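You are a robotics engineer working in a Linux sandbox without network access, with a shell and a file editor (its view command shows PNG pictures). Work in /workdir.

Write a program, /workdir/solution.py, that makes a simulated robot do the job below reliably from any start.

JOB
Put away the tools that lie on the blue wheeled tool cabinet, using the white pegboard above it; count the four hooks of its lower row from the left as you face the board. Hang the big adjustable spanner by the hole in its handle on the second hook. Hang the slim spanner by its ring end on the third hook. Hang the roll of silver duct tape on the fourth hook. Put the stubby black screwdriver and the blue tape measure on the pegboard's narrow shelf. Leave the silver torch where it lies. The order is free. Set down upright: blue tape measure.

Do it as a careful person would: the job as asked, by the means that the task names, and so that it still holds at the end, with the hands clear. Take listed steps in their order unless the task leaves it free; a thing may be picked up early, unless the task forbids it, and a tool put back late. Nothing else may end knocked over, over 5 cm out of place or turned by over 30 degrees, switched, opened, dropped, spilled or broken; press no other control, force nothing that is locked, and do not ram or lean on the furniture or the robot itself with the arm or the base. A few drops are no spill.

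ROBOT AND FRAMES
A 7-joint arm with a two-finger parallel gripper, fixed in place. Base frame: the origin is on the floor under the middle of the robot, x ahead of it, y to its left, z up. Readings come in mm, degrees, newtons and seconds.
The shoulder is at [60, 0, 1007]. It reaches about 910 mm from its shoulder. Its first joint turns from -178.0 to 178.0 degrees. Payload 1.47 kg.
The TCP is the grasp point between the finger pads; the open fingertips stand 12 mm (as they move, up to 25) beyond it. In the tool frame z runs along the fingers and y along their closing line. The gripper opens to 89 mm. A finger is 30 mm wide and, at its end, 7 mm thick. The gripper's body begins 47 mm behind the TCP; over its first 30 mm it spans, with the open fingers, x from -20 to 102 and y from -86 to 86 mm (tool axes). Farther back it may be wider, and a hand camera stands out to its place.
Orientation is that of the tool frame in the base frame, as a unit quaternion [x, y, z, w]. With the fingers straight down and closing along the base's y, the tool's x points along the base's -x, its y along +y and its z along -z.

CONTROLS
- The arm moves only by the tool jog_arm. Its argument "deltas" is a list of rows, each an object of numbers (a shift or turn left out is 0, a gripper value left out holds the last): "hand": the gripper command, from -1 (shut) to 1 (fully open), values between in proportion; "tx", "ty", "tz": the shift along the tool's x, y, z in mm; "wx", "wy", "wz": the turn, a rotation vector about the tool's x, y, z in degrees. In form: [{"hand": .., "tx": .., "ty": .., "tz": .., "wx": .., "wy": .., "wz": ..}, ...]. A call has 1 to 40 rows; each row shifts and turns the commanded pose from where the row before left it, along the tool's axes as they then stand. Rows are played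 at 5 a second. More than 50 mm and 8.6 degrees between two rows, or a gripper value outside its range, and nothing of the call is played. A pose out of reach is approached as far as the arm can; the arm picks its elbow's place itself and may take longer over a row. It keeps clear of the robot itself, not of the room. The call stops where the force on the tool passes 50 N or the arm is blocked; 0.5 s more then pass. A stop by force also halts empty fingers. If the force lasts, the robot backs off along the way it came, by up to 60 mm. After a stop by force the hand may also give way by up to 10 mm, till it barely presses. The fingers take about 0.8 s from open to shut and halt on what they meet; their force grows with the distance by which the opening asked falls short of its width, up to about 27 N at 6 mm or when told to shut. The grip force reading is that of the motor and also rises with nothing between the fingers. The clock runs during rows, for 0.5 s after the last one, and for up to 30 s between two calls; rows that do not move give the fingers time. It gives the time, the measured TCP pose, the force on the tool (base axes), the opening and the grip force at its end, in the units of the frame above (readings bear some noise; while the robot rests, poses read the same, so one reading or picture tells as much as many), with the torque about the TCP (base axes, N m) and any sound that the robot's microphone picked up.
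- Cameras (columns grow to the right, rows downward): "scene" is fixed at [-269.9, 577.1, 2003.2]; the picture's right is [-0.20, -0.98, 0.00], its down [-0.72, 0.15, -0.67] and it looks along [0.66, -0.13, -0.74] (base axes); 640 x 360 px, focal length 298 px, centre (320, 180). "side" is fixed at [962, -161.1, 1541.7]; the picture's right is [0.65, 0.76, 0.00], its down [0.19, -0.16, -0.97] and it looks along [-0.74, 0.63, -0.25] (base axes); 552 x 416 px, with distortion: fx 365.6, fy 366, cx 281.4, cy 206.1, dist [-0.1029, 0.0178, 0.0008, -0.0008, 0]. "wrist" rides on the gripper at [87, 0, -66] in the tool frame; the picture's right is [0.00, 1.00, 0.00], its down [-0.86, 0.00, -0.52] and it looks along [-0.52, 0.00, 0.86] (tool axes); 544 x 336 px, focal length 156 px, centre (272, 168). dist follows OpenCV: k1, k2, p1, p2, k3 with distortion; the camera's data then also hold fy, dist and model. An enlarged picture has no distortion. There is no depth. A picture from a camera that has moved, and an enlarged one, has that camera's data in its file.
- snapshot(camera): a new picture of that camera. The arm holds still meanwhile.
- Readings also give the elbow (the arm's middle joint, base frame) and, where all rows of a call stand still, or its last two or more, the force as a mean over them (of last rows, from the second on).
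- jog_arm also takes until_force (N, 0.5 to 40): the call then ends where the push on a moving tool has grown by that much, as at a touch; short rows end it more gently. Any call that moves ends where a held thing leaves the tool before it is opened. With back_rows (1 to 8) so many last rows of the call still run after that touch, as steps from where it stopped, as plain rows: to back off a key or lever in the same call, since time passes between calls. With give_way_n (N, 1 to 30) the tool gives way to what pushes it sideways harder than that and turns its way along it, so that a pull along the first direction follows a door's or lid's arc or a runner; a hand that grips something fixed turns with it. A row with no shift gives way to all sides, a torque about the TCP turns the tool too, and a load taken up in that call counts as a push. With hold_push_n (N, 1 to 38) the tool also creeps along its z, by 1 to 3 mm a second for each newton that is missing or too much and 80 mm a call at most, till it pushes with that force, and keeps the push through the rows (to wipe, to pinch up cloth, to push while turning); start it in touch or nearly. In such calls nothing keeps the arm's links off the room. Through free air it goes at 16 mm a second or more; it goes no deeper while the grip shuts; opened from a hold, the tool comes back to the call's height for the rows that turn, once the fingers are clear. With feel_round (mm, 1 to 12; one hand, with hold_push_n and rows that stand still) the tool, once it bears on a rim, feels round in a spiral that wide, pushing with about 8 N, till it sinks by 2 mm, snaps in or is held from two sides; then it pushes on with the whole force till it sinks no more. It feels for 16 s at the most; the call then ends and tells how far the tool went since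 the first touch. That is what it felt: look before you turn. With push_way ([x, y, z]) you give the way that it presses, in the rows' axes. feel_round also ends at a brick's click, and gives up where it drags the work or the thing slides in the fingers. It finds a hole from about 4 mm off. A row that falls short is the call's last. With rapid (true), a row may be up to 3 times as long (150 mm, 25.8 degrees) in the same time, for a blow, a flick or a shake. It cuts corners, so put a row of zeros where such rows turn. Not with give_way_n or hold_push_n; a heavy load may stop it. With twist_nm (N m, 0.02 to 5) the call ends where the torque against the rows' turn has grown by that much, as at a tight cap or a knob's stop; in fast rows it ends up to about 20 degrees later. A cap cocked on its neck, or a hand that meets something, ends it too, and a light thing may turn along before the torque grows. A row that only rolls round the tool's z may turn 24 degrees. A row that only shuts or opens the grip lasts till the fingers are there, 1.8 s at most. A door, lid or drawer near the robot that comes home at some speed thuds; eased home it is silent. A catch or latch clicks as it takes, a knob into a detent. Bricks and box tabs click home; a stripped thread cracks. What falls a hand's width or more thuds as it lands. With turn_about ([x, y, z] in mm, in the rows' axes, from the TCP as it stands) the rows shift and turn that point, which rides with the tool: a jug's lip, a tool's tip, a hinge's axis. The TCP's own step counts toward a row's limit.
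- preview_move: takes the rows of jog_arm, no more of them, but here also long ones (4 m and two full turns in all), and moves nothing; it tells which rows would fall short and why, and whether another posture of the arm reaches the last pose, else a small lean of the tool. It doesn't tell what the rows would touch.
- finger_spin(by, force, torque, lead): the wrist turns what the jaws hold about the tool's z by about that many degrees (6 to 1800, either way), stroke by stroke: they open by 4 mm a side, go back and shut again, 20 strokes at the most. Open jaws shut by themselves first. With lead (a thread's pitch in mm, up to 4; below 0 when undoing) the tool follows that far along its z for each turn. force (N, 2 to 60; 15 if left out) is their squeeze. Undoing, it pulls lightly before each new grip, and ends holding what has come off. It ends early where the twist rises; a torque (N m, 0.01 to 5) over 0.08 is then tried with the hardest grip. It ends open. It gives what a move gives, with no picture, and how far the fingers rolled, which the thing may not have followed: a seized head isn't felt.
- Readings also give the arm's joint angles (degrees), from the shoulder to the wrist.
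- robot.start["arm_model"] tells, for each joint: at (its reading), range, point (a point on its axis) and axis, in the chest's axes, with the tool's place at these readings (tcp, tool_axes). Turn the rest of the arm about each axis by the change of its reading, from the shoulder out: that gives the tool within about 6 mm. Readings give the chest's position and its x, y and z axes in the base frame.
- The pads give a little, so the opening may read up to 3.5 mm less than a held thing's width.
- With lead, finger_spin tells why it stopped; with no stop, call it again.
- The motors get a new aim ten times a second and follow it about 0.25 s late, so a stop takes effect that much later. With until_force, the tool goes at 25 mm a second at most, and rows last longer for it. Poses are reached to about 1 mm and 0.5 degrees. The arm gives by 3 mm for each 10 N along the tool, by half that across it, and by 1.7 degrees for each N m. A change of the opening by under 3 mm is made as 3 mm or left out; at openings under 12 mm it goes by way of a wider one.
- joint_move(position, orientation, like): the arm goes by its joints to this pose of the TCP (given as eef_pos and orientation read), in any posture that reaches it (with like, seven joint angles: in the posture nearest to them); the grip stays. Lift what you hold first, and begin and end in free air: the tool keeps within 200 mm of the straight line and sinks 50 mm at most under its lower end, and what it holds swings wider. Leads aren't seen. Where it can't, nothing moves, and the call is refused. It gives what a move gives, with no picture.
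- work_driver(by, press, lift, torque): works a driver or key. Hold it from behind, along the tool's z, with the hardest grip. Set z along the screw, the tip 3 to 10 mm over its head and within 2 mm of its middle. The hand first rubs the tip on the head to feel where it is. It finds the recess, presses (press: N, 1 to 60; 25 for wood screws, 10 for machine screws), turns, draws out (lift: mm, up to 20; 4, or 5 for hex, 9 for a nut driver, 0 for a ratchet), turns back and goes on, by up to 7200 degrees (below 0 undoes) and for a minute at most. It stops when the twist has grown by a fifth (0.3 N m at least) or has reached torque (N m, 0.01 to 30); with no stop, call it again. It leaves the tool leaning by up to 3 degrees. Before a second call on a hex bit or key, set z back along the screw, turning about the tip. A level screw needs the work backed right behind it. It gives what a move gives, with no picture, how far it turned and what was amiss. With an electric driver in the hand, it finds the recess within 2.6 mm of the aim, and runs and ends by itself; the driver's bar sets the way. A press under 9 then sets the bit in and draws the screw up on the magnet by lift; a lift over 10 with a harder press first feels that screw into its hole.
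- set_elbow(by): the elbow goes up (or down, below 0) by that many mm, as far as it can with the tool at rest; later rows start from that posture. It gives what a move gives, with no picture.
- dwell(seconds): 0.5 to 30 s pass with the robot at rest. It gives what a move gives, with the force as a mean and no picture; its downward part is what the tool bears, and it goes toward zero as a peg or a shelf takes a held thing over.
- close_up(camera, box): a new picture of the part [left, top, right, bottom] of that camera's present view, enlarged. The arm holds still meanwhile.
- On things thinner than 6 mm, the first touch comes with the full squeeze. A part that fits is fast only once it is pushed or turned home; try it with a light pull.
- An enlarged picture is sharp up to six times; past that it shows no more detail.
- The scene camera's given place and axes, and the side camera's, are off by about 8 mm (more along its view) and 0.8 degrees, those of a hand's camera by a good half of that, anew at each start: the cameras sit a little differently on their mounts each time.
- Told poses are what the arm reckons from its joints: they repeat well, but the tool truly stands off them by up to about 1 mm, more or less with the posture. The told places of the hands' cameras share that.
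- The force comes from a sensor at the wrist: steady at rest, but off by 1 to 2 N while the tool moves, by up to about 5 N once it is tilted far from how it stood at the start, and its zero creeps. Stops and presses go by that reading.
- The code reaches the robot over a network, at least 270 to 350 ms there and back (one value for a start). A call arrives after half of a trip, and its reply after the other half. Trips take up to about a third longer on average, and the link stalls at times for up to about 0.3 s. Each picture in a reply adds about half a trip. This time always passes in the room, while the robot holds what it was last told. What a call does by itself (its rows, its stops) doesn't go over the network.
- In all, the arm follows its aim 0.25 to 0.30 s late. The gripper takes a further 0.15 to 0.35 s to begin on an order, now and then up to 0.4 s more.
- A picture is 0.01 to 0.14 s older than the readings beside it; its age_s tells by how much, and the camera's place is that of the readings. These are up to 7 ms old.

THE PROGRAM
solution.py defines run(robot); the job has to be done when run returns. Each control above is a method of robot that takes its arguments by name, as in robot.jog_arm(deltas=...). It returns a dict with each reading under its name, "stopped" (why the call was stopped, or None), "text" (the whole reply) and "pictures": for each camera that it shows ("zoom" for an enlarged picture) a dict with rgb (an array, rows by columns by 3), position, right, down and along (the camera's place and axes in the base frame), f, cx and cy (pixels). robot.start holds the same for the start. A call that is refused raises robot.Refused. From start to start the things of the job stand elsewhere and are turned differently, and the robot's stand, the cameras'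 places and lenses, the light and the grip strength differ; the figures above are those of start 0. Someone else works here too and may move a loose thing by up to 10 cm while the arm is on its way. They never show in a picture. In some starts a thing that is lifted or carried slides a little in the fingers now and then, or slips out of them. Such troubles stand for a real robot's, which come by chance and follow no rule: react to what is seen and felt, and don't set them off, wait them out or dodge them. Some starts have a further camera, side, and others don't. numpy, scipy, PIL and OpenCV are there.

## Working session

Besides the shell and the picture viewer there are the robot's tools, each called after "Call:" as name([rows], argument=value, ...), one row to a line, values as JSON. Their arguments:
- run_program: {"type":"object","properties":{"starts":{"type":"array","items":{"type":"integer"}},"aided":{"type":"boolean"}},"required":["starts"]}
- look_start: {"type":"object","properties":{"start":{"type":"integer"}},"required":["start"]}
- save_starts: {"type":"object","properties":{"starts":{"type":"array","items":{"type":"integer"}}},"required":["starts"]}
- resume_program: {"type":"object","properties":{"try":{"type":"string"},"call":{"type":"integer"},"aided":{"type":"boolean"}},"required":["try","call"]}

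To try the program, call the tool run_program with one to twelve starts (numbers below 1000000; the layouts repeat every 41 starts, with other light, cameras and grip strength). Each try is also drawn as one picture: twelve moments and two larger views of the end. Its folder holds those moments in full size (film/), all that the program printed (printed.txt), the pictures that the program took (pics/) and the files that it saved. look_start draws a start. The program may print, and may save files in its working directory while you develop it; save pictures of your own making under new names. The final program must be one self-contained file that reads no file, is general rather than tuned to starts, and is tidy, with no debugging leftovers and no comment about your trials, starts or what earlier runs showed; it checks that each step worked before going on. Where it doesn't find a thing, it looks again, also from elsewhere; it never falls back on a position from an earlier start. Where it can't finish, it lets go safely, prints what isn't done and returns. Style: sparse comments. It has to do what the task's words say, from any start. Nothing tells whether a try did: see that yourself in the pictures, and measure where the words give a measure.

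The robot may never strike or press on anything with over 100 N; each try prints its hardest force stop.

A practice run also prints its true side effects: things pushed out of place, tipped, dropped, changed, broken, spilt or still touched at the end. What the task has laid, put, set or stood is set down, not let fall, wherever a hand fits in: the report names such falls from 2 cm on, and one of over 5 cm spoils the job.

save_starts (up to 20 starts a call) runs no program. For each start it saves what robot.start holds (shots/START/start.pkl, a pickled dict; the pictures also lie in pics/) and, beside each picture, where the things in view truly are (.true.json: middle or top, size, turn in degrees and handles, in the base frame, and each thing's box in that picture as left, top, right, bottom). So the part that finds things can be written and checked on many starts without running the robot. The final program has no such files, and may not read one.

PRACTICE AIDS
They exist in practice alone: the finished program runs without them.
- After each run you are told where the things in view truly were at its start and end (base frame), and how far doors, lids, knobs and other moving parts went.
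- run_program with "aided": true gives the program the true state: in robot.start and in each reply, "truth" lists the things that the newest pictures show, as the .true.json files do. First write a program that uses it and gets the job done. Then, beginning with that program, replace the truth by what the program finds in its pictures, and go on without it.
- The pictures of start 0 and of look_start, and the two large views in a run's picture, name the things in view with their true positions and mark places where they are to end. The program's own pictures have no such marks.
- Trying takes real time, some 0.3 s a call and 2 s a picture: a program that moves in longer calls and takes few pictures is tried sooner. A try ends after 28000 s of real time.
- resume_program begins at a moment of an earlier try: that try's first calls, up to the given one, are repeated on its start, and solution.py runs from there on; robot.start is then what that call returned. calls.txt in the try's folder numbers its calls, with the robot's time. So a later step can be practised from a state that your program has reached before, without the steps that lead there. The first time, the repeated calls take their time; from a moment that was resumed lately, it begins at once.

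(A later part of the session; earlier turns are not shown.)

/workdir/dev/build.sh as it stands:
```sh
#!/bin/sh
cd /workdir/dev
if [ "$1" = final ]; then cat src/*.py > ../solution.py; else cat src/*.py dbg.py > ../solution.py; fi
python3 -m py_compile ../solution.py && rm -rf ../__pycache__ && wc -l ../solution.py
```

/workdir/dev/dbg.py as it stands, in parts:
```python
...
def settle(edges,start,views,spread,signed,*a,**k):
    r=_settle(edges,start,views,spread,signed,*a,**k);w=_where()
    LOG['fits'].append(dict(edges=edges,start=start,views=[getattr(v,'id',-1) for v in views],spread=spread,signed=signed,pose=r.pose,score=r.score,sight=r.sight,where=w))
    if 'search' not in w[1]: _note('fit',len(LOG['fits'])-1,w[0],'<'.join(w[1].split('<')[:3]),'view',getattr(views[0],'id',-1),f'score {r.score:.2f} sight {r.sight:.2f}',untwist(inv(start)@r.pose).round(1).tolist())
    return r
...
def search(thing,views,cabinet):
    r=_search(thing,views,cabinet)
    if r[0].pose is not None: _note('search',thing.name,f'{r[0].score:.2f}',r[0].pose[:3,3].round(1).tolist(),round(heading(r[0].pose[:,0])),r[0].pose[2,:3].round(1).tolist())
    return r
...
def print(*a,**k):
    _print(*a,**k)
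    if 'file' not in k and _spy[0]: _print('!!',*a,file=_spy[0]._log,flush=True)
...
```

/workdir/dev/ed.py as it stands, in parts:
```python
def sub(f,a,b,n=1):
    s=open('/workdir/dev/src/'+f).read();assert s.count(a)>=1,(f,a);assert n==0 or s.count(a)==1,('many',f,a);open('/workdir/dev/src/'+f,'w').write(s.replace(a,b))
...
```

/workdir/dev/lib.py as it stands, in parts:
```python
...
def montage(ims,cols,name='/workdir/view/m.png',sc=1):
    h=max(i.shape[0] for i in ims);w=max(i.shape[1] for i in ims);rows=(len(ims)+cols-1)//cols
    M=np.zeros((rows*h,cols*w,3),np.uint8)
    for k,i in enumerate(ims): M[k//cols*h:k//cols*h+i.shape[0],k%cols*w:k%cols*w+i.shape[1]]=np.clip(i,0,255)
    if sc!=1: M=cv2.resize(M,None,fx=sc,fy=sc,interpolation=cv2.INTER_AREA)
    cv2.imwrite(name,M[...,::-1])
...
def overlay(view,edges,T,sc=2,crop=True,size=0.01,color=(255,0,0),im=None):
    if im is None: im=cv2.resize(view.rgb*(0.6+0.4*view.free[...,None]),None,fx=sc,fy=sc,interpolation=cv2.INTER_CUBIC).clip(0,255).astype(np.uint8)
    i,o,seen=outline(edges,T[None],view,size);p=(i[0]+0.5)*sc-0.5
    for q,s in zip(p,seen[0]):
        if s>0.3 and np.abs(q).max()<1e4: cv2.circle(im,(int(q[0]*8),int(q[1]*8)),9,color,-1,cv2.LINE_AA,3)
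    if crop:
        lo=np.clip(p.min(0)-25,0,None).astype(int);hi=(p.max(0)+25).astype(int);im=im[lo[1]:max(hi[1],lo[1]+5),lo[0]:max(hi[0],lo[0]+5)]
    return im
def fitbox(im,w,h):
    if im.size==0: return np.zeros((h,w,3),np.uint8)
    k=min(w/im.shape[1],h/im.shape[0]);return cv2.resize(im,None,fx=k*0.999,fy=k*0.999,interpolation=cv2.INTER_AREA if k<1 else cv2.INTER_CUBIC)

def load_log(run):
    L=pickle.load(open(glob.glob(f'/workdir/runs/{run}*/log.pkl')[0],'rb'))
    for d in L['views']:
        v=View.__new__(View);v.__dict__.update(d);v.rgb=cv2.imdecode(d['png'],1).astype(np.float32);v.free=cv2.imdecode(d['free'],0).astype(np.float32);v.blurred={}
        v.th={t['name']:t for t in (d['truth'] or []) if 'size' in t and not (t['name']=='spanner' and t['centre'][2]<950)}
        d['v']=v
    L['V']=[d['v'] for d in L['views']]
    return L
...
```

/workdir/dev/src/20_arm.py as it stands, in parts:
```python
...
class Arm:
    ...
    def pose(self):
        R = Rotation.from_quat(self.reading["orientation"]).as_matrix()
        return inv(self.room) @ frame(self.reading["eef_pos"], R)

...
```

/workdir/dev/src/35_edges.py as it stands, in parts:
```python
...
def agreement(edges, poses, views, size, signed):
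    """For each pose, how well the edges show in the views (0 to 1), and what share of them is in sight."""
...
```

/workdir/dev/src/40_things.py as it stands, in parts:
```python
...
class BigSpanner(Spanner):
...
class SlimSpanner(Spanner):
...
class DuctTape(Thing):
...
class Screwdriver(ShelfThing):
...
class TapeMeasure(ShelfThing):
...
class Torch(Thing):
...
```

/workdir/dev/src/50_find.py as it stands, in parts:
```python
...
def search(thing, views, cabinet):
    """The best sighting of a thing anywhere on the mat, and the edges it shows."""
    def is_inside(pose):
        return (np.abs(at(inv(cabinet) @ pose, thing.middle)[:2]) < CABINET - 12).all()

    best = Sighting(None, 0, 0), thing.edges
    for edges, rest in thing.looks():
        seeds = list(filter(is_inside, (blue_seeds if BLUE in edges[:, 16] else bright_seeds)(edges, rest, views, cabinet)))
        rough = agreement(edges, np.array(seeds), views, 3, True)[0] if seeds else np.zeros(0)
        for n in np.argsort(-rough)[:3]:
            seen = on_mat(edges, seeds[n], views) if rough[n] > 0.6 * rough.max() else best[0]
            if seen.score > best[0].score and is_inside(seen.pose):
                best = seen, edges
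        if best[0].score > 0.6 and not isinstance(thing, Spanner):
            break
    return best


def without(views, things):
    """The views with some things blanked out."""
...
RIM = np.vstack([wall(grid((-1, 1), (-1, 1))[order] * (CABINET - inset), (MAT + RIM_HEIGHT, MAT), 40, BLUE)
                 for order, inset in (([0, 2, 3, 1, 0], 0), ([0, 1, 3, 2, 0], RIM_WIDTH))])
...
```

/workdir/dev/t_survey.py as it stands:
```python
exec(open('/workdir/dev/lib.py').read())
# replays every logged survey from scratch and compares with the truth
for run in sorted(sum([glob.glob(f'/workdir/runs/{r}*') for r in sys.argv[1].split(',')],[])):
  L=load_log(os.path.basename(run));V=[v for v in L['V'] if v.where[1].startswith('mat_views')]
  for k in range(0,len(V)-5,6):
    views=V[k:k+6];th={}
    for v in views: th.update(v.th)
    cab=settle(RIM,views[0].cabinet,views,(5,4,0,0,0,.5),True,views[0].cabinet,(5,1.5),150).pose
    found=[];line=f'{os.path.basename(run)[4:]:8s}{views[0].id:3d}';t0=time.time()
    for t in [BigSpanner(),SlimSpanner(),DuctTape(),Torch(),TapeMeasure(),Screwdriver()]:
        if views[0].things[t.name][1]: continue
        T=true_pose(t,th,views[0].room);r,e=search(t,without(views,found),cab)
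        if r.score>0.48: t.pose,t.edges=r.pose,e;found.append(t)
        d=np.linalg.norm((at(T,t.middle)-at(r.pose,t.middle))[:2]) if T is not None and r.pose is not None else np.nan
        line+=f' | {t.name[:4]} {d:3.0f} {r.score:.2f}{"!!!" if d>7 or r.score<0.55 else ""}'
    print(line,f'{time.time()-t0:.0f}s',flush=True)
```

```bash
cd /workdir/dev; sleep 45; tail -4 /tmp/p1.txt; (OMP_NUM_THREADS=1 OPENBLAS_NUM_THREADS=1 timeout 520 python3 t_survey.py 019,020_start1 > /tmp/s1.txt 2>&1 &) ; OMP_NUM_THREADS=1 OPENBLAS_NUM_THREADS=1 timeout 520 python3 t_survey.py 020_start2,020_start0 > /tmp/s2.txt 2>&1; cat /tmp/s1.txt /tmp/s2.txt
```

```text
16 me [ -42. -783.] unknown ['torc'] | scre 346@-23,127 | tape 173@-205,120 | duct 217 | adju 105 | slim 168 LEFT [] 15s
17 me [ 142. -783.] unknown ['torc'] | scre 302@12,127 | tape 284@-205,130 | duct 163 | adju 153 | slim 127 LEFT [] 10s
18 me [ 208. -733.] unknown ['torc'] | scre 235@-20,-32 | tape 271@-205,-50 | TURN duct 308 | duct 122 | adju 103 | slim 87 LEFT [] 14s
19 me [ 107. -783.] unknown ['torc'] | scre 346@12,127 | tape 209@-205,-60 | duct 158 | adju 106 | slim 97 LEFT [] 13s
start12   6 | adju   1 0.88 | slim   2 0.90 | duct   1 0.77 | torc   2 0.75 | tape   3 0.70 | scre   0 0.76 20s
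start12  15 | adju   1 0.90 | slim   2 0.93 | duct   1 0.79 | torc   2 0.77 | tape   3 0.73 | scre   5 0.72 18s
start14   6 | adju   1 0.91 | slim   1 0.92 | duct   1 0.74 | torc   2 0.78 | tape   2 0.67 | scre   1 0.77 18s
start15   6 | adju   1 0.92 | slim   1 0.93 | duct   1 0.79 | torc   2 0.79 | tape   1 0.71 | scre   2 0.74 17s
start15  30 | adju   1 0.91 | slim   1 0.93 | torc   3 0.78 8s
start15  39 | adju   1 0.91 | slim   1 0.93 | torc   3 0.76 7s
start15  56 | slim   1 0.94 | torc   3 0.79 4s
start16   6 | adju   1 0.88 | slim   1 0.90 | duct   1 0.80 | torc   2 0.70 | tape   1 0.63 | scre   1 0.73 16s
start16  12 | adju   1 0.86 | slim   1 0.90 | duct   1 0.82 | torc   1 0.73 | tape   1 0.65 | scre   1 0.74 16s
start16  21 | adju   1 0.89 | slim   1 0.91 | duct   1 0.79 | torc   2 0.78 | tape   1 0.64 | scre   1 0.74 19s
start16  27 | adju   1 0.87 | slim   1 0.90 | duct   1 0.81 | torc   2 0.75 | tape   0 0.66 | scre   1 0.75 18s
start16  58 | torc   2 0.79 | scre   1 0.72 2s
start16  64 | torc   1 0.76 | scre   1 0.75 2s
start16  74 | torc   2 0.78 | scre   1 0.72 2s
start16  80 | torc   2 0.77 | scre   1 0.75 2s
start6    6 | adju   3 0.87 | slim   2 0.88 | duct   1 0.76 | torc   4 0.78 | tape   2 0.68 | scre   2 0.79 19s
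start6   44 | slim   2 0.91 | torc   4 0.80 5s
start9    6 | adju   3 0.90 | slim   2 0.90 | duct   2 0.64 | torc   5 0.77 | tape   1 0.70 | scre   1 0.75 16s
start9   12 | adju   2 0.86 | slim   1 0.87 | duct   2 0.70 | torc   3 0.81 | tape   1 0.64 | scre   3 0.71 16s
start9   39 | adju   3 0.84 | slim   2 0.89 | torc   4 0.78 9s
start10   6 | adju   1 0.79 | slim   1 0.87 | duct   2 0.72 | torc   4 0.77 | tape   1 0.71 | scre   2 0.77 16s
start16   6 | adju   1 0.88 | slim   1 0.91 | duct   1 0.80 | torc   2 0.71 | tape   1 0.63 | scre   1 0.74 16s
start16  37 | slim   1 0.89 | torc   1 0.75 5s
start17   6 | adju   2 0.87 | slim   1 0.89 | duct   1 0.76 | torc   5 0.79 | tape   2 0.62 | scre   0 0.60 18s
start17  24 | adju   2 0.86 | slim   1 0.90 | duct   0 0.78 | torc   5 0.81 | tape   1 0.59 28s
start17  52 | adju 224 0.48!!! | slim 388 0.29!!! | torc   4 0.81 9s
start17  58 | adju 224 0.51!!! | slim 403 0.28!!! | torc   3 0.80 7s
start17  69 | slim   1 0.91 | torc   4 0.81 5s
start19   6 | adju   2 0.87 | slim   1 0.94 | duct   0 0.79 | torc   3 0.73 | tape   1 0.72 | scre   1 0.78 13s
start0    6 | adju   1 0.91 | slim   2 0.92 | duct   1 0.80 | torc   2 0.75 | tape   1 0.73 | scre   2 0.75 17s
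start0   15 | adju   1 0.89 | slim   1 0.91 | duct   1 0.83 | torc   3 0.79 | tape   1 0.72 | scre 879 0.35!!! 18s
start0   21 | adju   1 0.89 | slim   1 0.91 | duct   1 0.83 | torc   1 0.75 | tape   2 0.71 | scre 408 0.38!!! 15s
start0   28 | adju   1 0.91 | slim   1 0.92 | duct   1 0.84 | torc   1 0.78 | tape   2 0.67 | scre 411 0.43!!! 17s
start0   34 | adju   1 0.88 | slim   1 0.90 | duct   1 0.84 | torc   1 0.75 | tape   2 0.69 | scre 409 0.38!!! 17s
start0   41 | adju   1 0.90 | slim   2 0.89 | duct   1 0.82 | torc   2 0.77 | tape   2 0.72 | scre 651 0.78!!! 14s
start0   47 | adju   1 0.91 | slim   1 0.91 | duct   1 0.85 | torc   1 0.76 | tape   1 0.69 | scre nan 0.00!!! 16s
start0   69 | adju 204 0.39!!! | slim   1 0.92 | torc   1 0.76 | scre 450 0.64!!! 11s
start0   75 | adju 203 0.41!!! | slim   1 0.90 | torc   1 0.76 | scre 458 0.50!!! 7s
start0   86 | slim   2 0.93 | torc   1 0.78 | scre 462 0.51!!! 7s
start0  102 | torc   1 0.80 | scre 435 0.45!!! 3s
start0  112 | torc   1 0.83 | scre 454 0.73!!! 2s
start20   6 | adju   1 0.84 | slim   1 0.89 | duct   0 0.64 | torc   1 0.75 | tape   0 0.57 | scre   2 0.67 24s
start20  20 | adju   1 0.82 | slim   1 0.85 | duct   1 0.60 | torc   2 0.77 | tape   3 0.58 22s
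start20  38 | adju   1 0.79 | slim   1 0.88 | torc   2 0.80 10s
start20  58 | slim   2 0.90 | torc   1 0.79 5s
start21   6 | adju   3 0.85 | slim   3 0.92 | duct   2 0.72 | torc   3 0.78 | tape   3 0.74 | scre   0 0.73 16s
start21  26 | adju   2 0.83 | slim   2 0.92 | duct   1 0.74 | torc   2 0.79 | tape   1 0.63 12s
start21  45 | adju   2 0.84 | slim   2 0.93 | torc   2 0.77 7s
start21  61 | slim   2 0.93 | torc   1 0.76 4s
start21  70 | slim   2 0.92 | torc   2 0.75 4s
start22   6 | adju   4 0.89 | slim   3 0.92 | duct   2 0.79 | torc   4 0.74 | tape   3 0.72 | scre   3 0.77 19s
start22  15 | adju   3 0.88 | slim   3 0.91 | duct   2 0.77 | torc   3 0.77 | tape   3 0.73 | scre   3 0.74 15s
start24   6 | adju   3 0.79 | slim   2 0.91 | duct   3 0.69 | torc   4 0.79 | tape   1 0.69 | scre   2 0.74 17s
start25   6 | adju   1 0.88 | slim   0 0.91 | duct   1 0.74 | torc nan 0.72 | tape   1 0.67 | scre   1 0.81 20s
start25  22 | adju   1 0.89 | slim   1 0.90 | duct   2 0.74 | torc   1 0.68 | tape   2 0.66 14s
start26   6 | adju   2 0.87 | slim   1 0.87 | duct   2 0.65 | torc   3 0.77 | tape   1 0.52!!! | scre   2 0.72 24s
start26  15 | adju   1 0.86 | slim   1 0.88 | duct   2 0.67 | torc   2 0.80 | tape   1 0.63 | scre   3 0.64 16s
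start26  57 | slim   6 0.65 | torc   3 0.80 3s
start26  69 | slim   3 0.91 | torc   3 0.78 5s
start26  78 | slim   2 0.91 | torc   3 0.77 5s
start27   6 | adju   2 0.89 | slim   1 0.90 | duct   1 0.77 | torc   4 0.77 | tape   2 0.74 | scre   1 0.75 17s
```

```bash
cd /workdir/dev; grep -h "search tape" ../runs/020_start26/spy.txt ../runs/020_start20/spy.txt ../runs/020_start17/spy.txt; cat > t_tmp.py <<'E'
exec(open('/workdir/dev/lib.py').read())
ims=[]
for run,vid,kind in (('020_start26',6,TapeMeasure),('020_start20',6,TapeMeasure),('020_start0',41,Screwdriver),('020_start0',112,Screwdriver)):
    L=load_log(run);views=L['V'][vid:vid+6]
    cab=settle(RIM,views[0].cabinet,views,(5,4,0,0,0,.5),True,views[0].cabinet,(5,1.5),150).pose
    found=[]
    for t in [BigSpanner(),SlimSpanner(),DuctTape(),Torch(),TapeMeasure(),Screwdriver()]:
        if views[0].things[t.name][1]: continue
        w=without(views,found)
        r,e=search(t,w,cab)
        if isinstance(t,kind):
            print(run,vid,r.score,r.sight,r.pose[:3,3]);row=[]
            for v in w:
                s,si=agreement(e,r.pose[None],[v],1.2,True)
                print('  ',v.id,s.round(2),si.round(2))
                if si[0]>0.1: row.append(fitbox(overlay(v,e,r.pose,sc=4),300,260))
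            ims+= (row+[np.zeros((10,10,3))]*4)[:4];break
        if r.score>0.48: t.pose,t.edges=r.pose,e;found.append(t)
montage(ims,4)
E
python3 t_tmp.py
```

```text
# search tape measure 0.55 [-199.1, -337.2, 993.5] 127 [0.0, 0.0, 1.0]
# search tape measure 0.69 [-243.8, -292.0, 993.5] 156 [0.0, 0.0, 1.0]
# search tape measure 0.64 [-225.6, -296.8, 993.5] 145 [0.0, 0.0, 1.0]
# search tape measure 0.66 [-252.0, -150.1, 993.5] 170 [0.0, 0.0, 1.0]
# search tape measure 0.69 [201.4, -283.1, 993.5] -158 [0.0, 0.0, 1.0]
020_start26 6 0.5228703840562416 0.9868308865403888 [-200.23 -337.74  993.5 ]
   6 [0.52] [0.99]
   7 [0.] [0.]
   8 [0.4] [0.99]
   9 [0.] [0.]
   10 [0.] [0.]
   11 [0.] [0.]
020_start20 6 0.5789590617340661 0.987031786769523 [-243.18 -292.2   993.5 ]
   6 [0.47] [0.99]
   7 [0.] [0.]
   8 [0.26] [0.3]
   9 [0.] [0.]
   10 [0.] [0.]
   11 [0.57] [0.98]
020_start0 41 0.7697243374298973 0.23376623376623376 [ 40.74 -81.57 976.5 ]
   41 [0.06] [0.06]
   42 [0.07] [0.06]
   43 [0.06] [0.05]
   44 [0.] [0.]
   45 [0.64] [0.23]
   46 [0.67] [0.21]
020_start0 112 0.31787557742053213 0.2597402597402597 [269.22 -49.71 976.5 ]
   112 [0.] [0.]
   113 [0.21] [0.26]
   114 [0.3] [0.25]
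   115 [0.] [0.]
   116 [0.] [0.]
   117 [0.26] [0.18]
```

View /workdir/view/m.png

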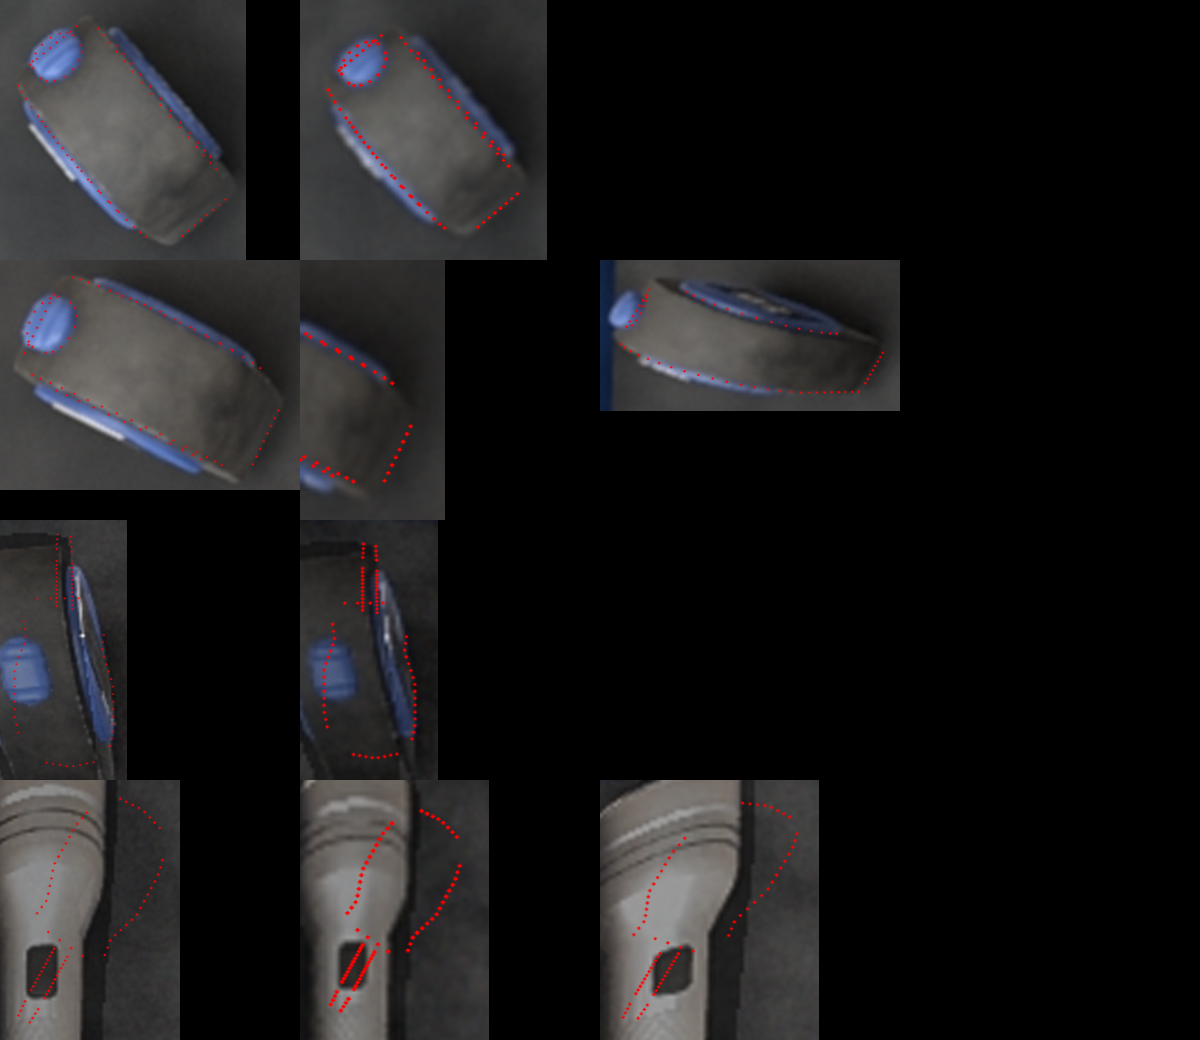

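```bash
cd /workdir/dev; cat ../runs/020_start17/printed.txt | head -20; grep -E "^(#|!!)" ../runs/020_start17/spy.txt | grep -E "search|move|!!" | head -50
```

```text
tape measure: it met something on the way to its place
tape measure: it met something on the way to its place
tape measure: it met something on the way to its place
tape measure: it needs a new grip
tape measure: it met something on the way to its place
tape measure: it met something on the way to its place
tape measure: it met something on the way to its place
tape measure: it needs a new grip
adjustable spanner: it slipped out of the fingers
slim spanner: it slipped out of the fingers
All five tools are put away.
# search adjustable spanner 0.87 [31.8, -183.0, 964.5] -90 [0.0, 0.0, 1.0]
# search slim spanner 0.89 [-89.6, -219.1, 964.0] -90 [0.0, 0.0, 1.0]
# search duct tape 0.76 [-224.5, -304.4, 984.0] 108 [0.0, 0.0, 1.0]
# search torch 0.79 [230.1, -102.6, 982.0] 89 [0.0, 0.0, 1.0]
# search tape measure 0.66 [-252.0, -150.1, 993.5] 170 [0.0, 0.0, 1.0]
# search screwdriver 0.60 [121.8, -144.7, 976.5] 32 [0.0, 0.0, 1.0]
# move screwdriver 307  grip z [0.87, 0.0, -0.5] w 35 62 goal [12.0, -65.0, 1244.0] 9s
# move tape measure 271  grip z [0.94, 0.0, -0.34] w 30 60 goal [-205.0, -47.0, 1262.0] 4s
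!! tape measure: it met something on the way to its place
!! tape measure: it met something on the way to its place
!! tape measure: it met something on the way to its place
!! tape measure: it needs a new grip
# search tape measure 0.69 [201.4, -283.1, 993.5] -158 [0.0, 0.0, 1.0]
# move tape measure 383  grip z [-0.94, 0.0, -0.34] w 30 60 goal [205.0, -47.0, 1262.0] 55s
!! tape measure: it met something on the way to its place
!! tape measure: it met something on the way to its place
!! tape measure: it met something on the way to its place
!! tape measure: it needs a new grip
# move tape measure 325  grip z [-0.94, 0.0, -0.34] w 30 60 goal [205.0, -47.0, 1262.0] 7s
# move duct tape 157  grip z [0.0, 0.0, -1.0] w 22 48 goal [368.0, -56.0, 1389.0] 12s
# move adjustable spanner 148  grip z [-0.5, 0.0, -0.87] w 22.0 44.0 goal [-114.0, -65.0, 1422.0] 7s
!! adjustable spanner: it slipped out of the fingers
# search adjustable spanner 0.04 [-85.7, -233.8, 964.5] -102 [0.0, 0.0, 1.0]
# search adjustable spanner 0.08 [-350.3, -316.1, 964.5] -53 [0.0, 0.0, 1.0]
# move slim spanner 138  grip z [-0.34, 0.0, -0.94] w 13.0 35.0 goal [114.0, -54.0, 1422.0] 3s
!! slim spanner: it slipped out of the fingers
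# search slim spanner 0.91 [-34.2, -214.9, 964.0] -86 [0.0, 0.0, 1.0]
# move slim spanner 146  grip z [-0.34, 0.0, -0.94] w 13.0 35.0 goal [114.0, -54.0, 1422.0] 3s
!! All five tools are put away.
```

```bash
cd /workdir/dev; cat ed.py; python3 - <<'E'
exec(open('ed.py').read())
sub('50_find.py',"if seen.score > best[0].score and is_inside(seen.pose):","if seen.score > best[0].score and seen.sight > 0.45 and is_inside(seen.pose):")
E
./build.sh; cp -r src src_021
```

```text
def sub(f,a,b,n=1):
    s=open('/workdir/dev/src/'+f).read();assert s.count(a)>=1,(f,a);assert n==0 or s.count(a)==1,('many',f,a);open('/workdir/dev/src/'+f,'w').write(s.replace(a,b))
def cut(f,a,b,new):
    s=open('/workdir/dev/src/'+f).read();i=s.index(a);j=s.index(b,i) if b else len(s);open('/workdir/dev/src/'+f,'w').write(s[:i]+new+s[j:])
1739 ../solution.py
```

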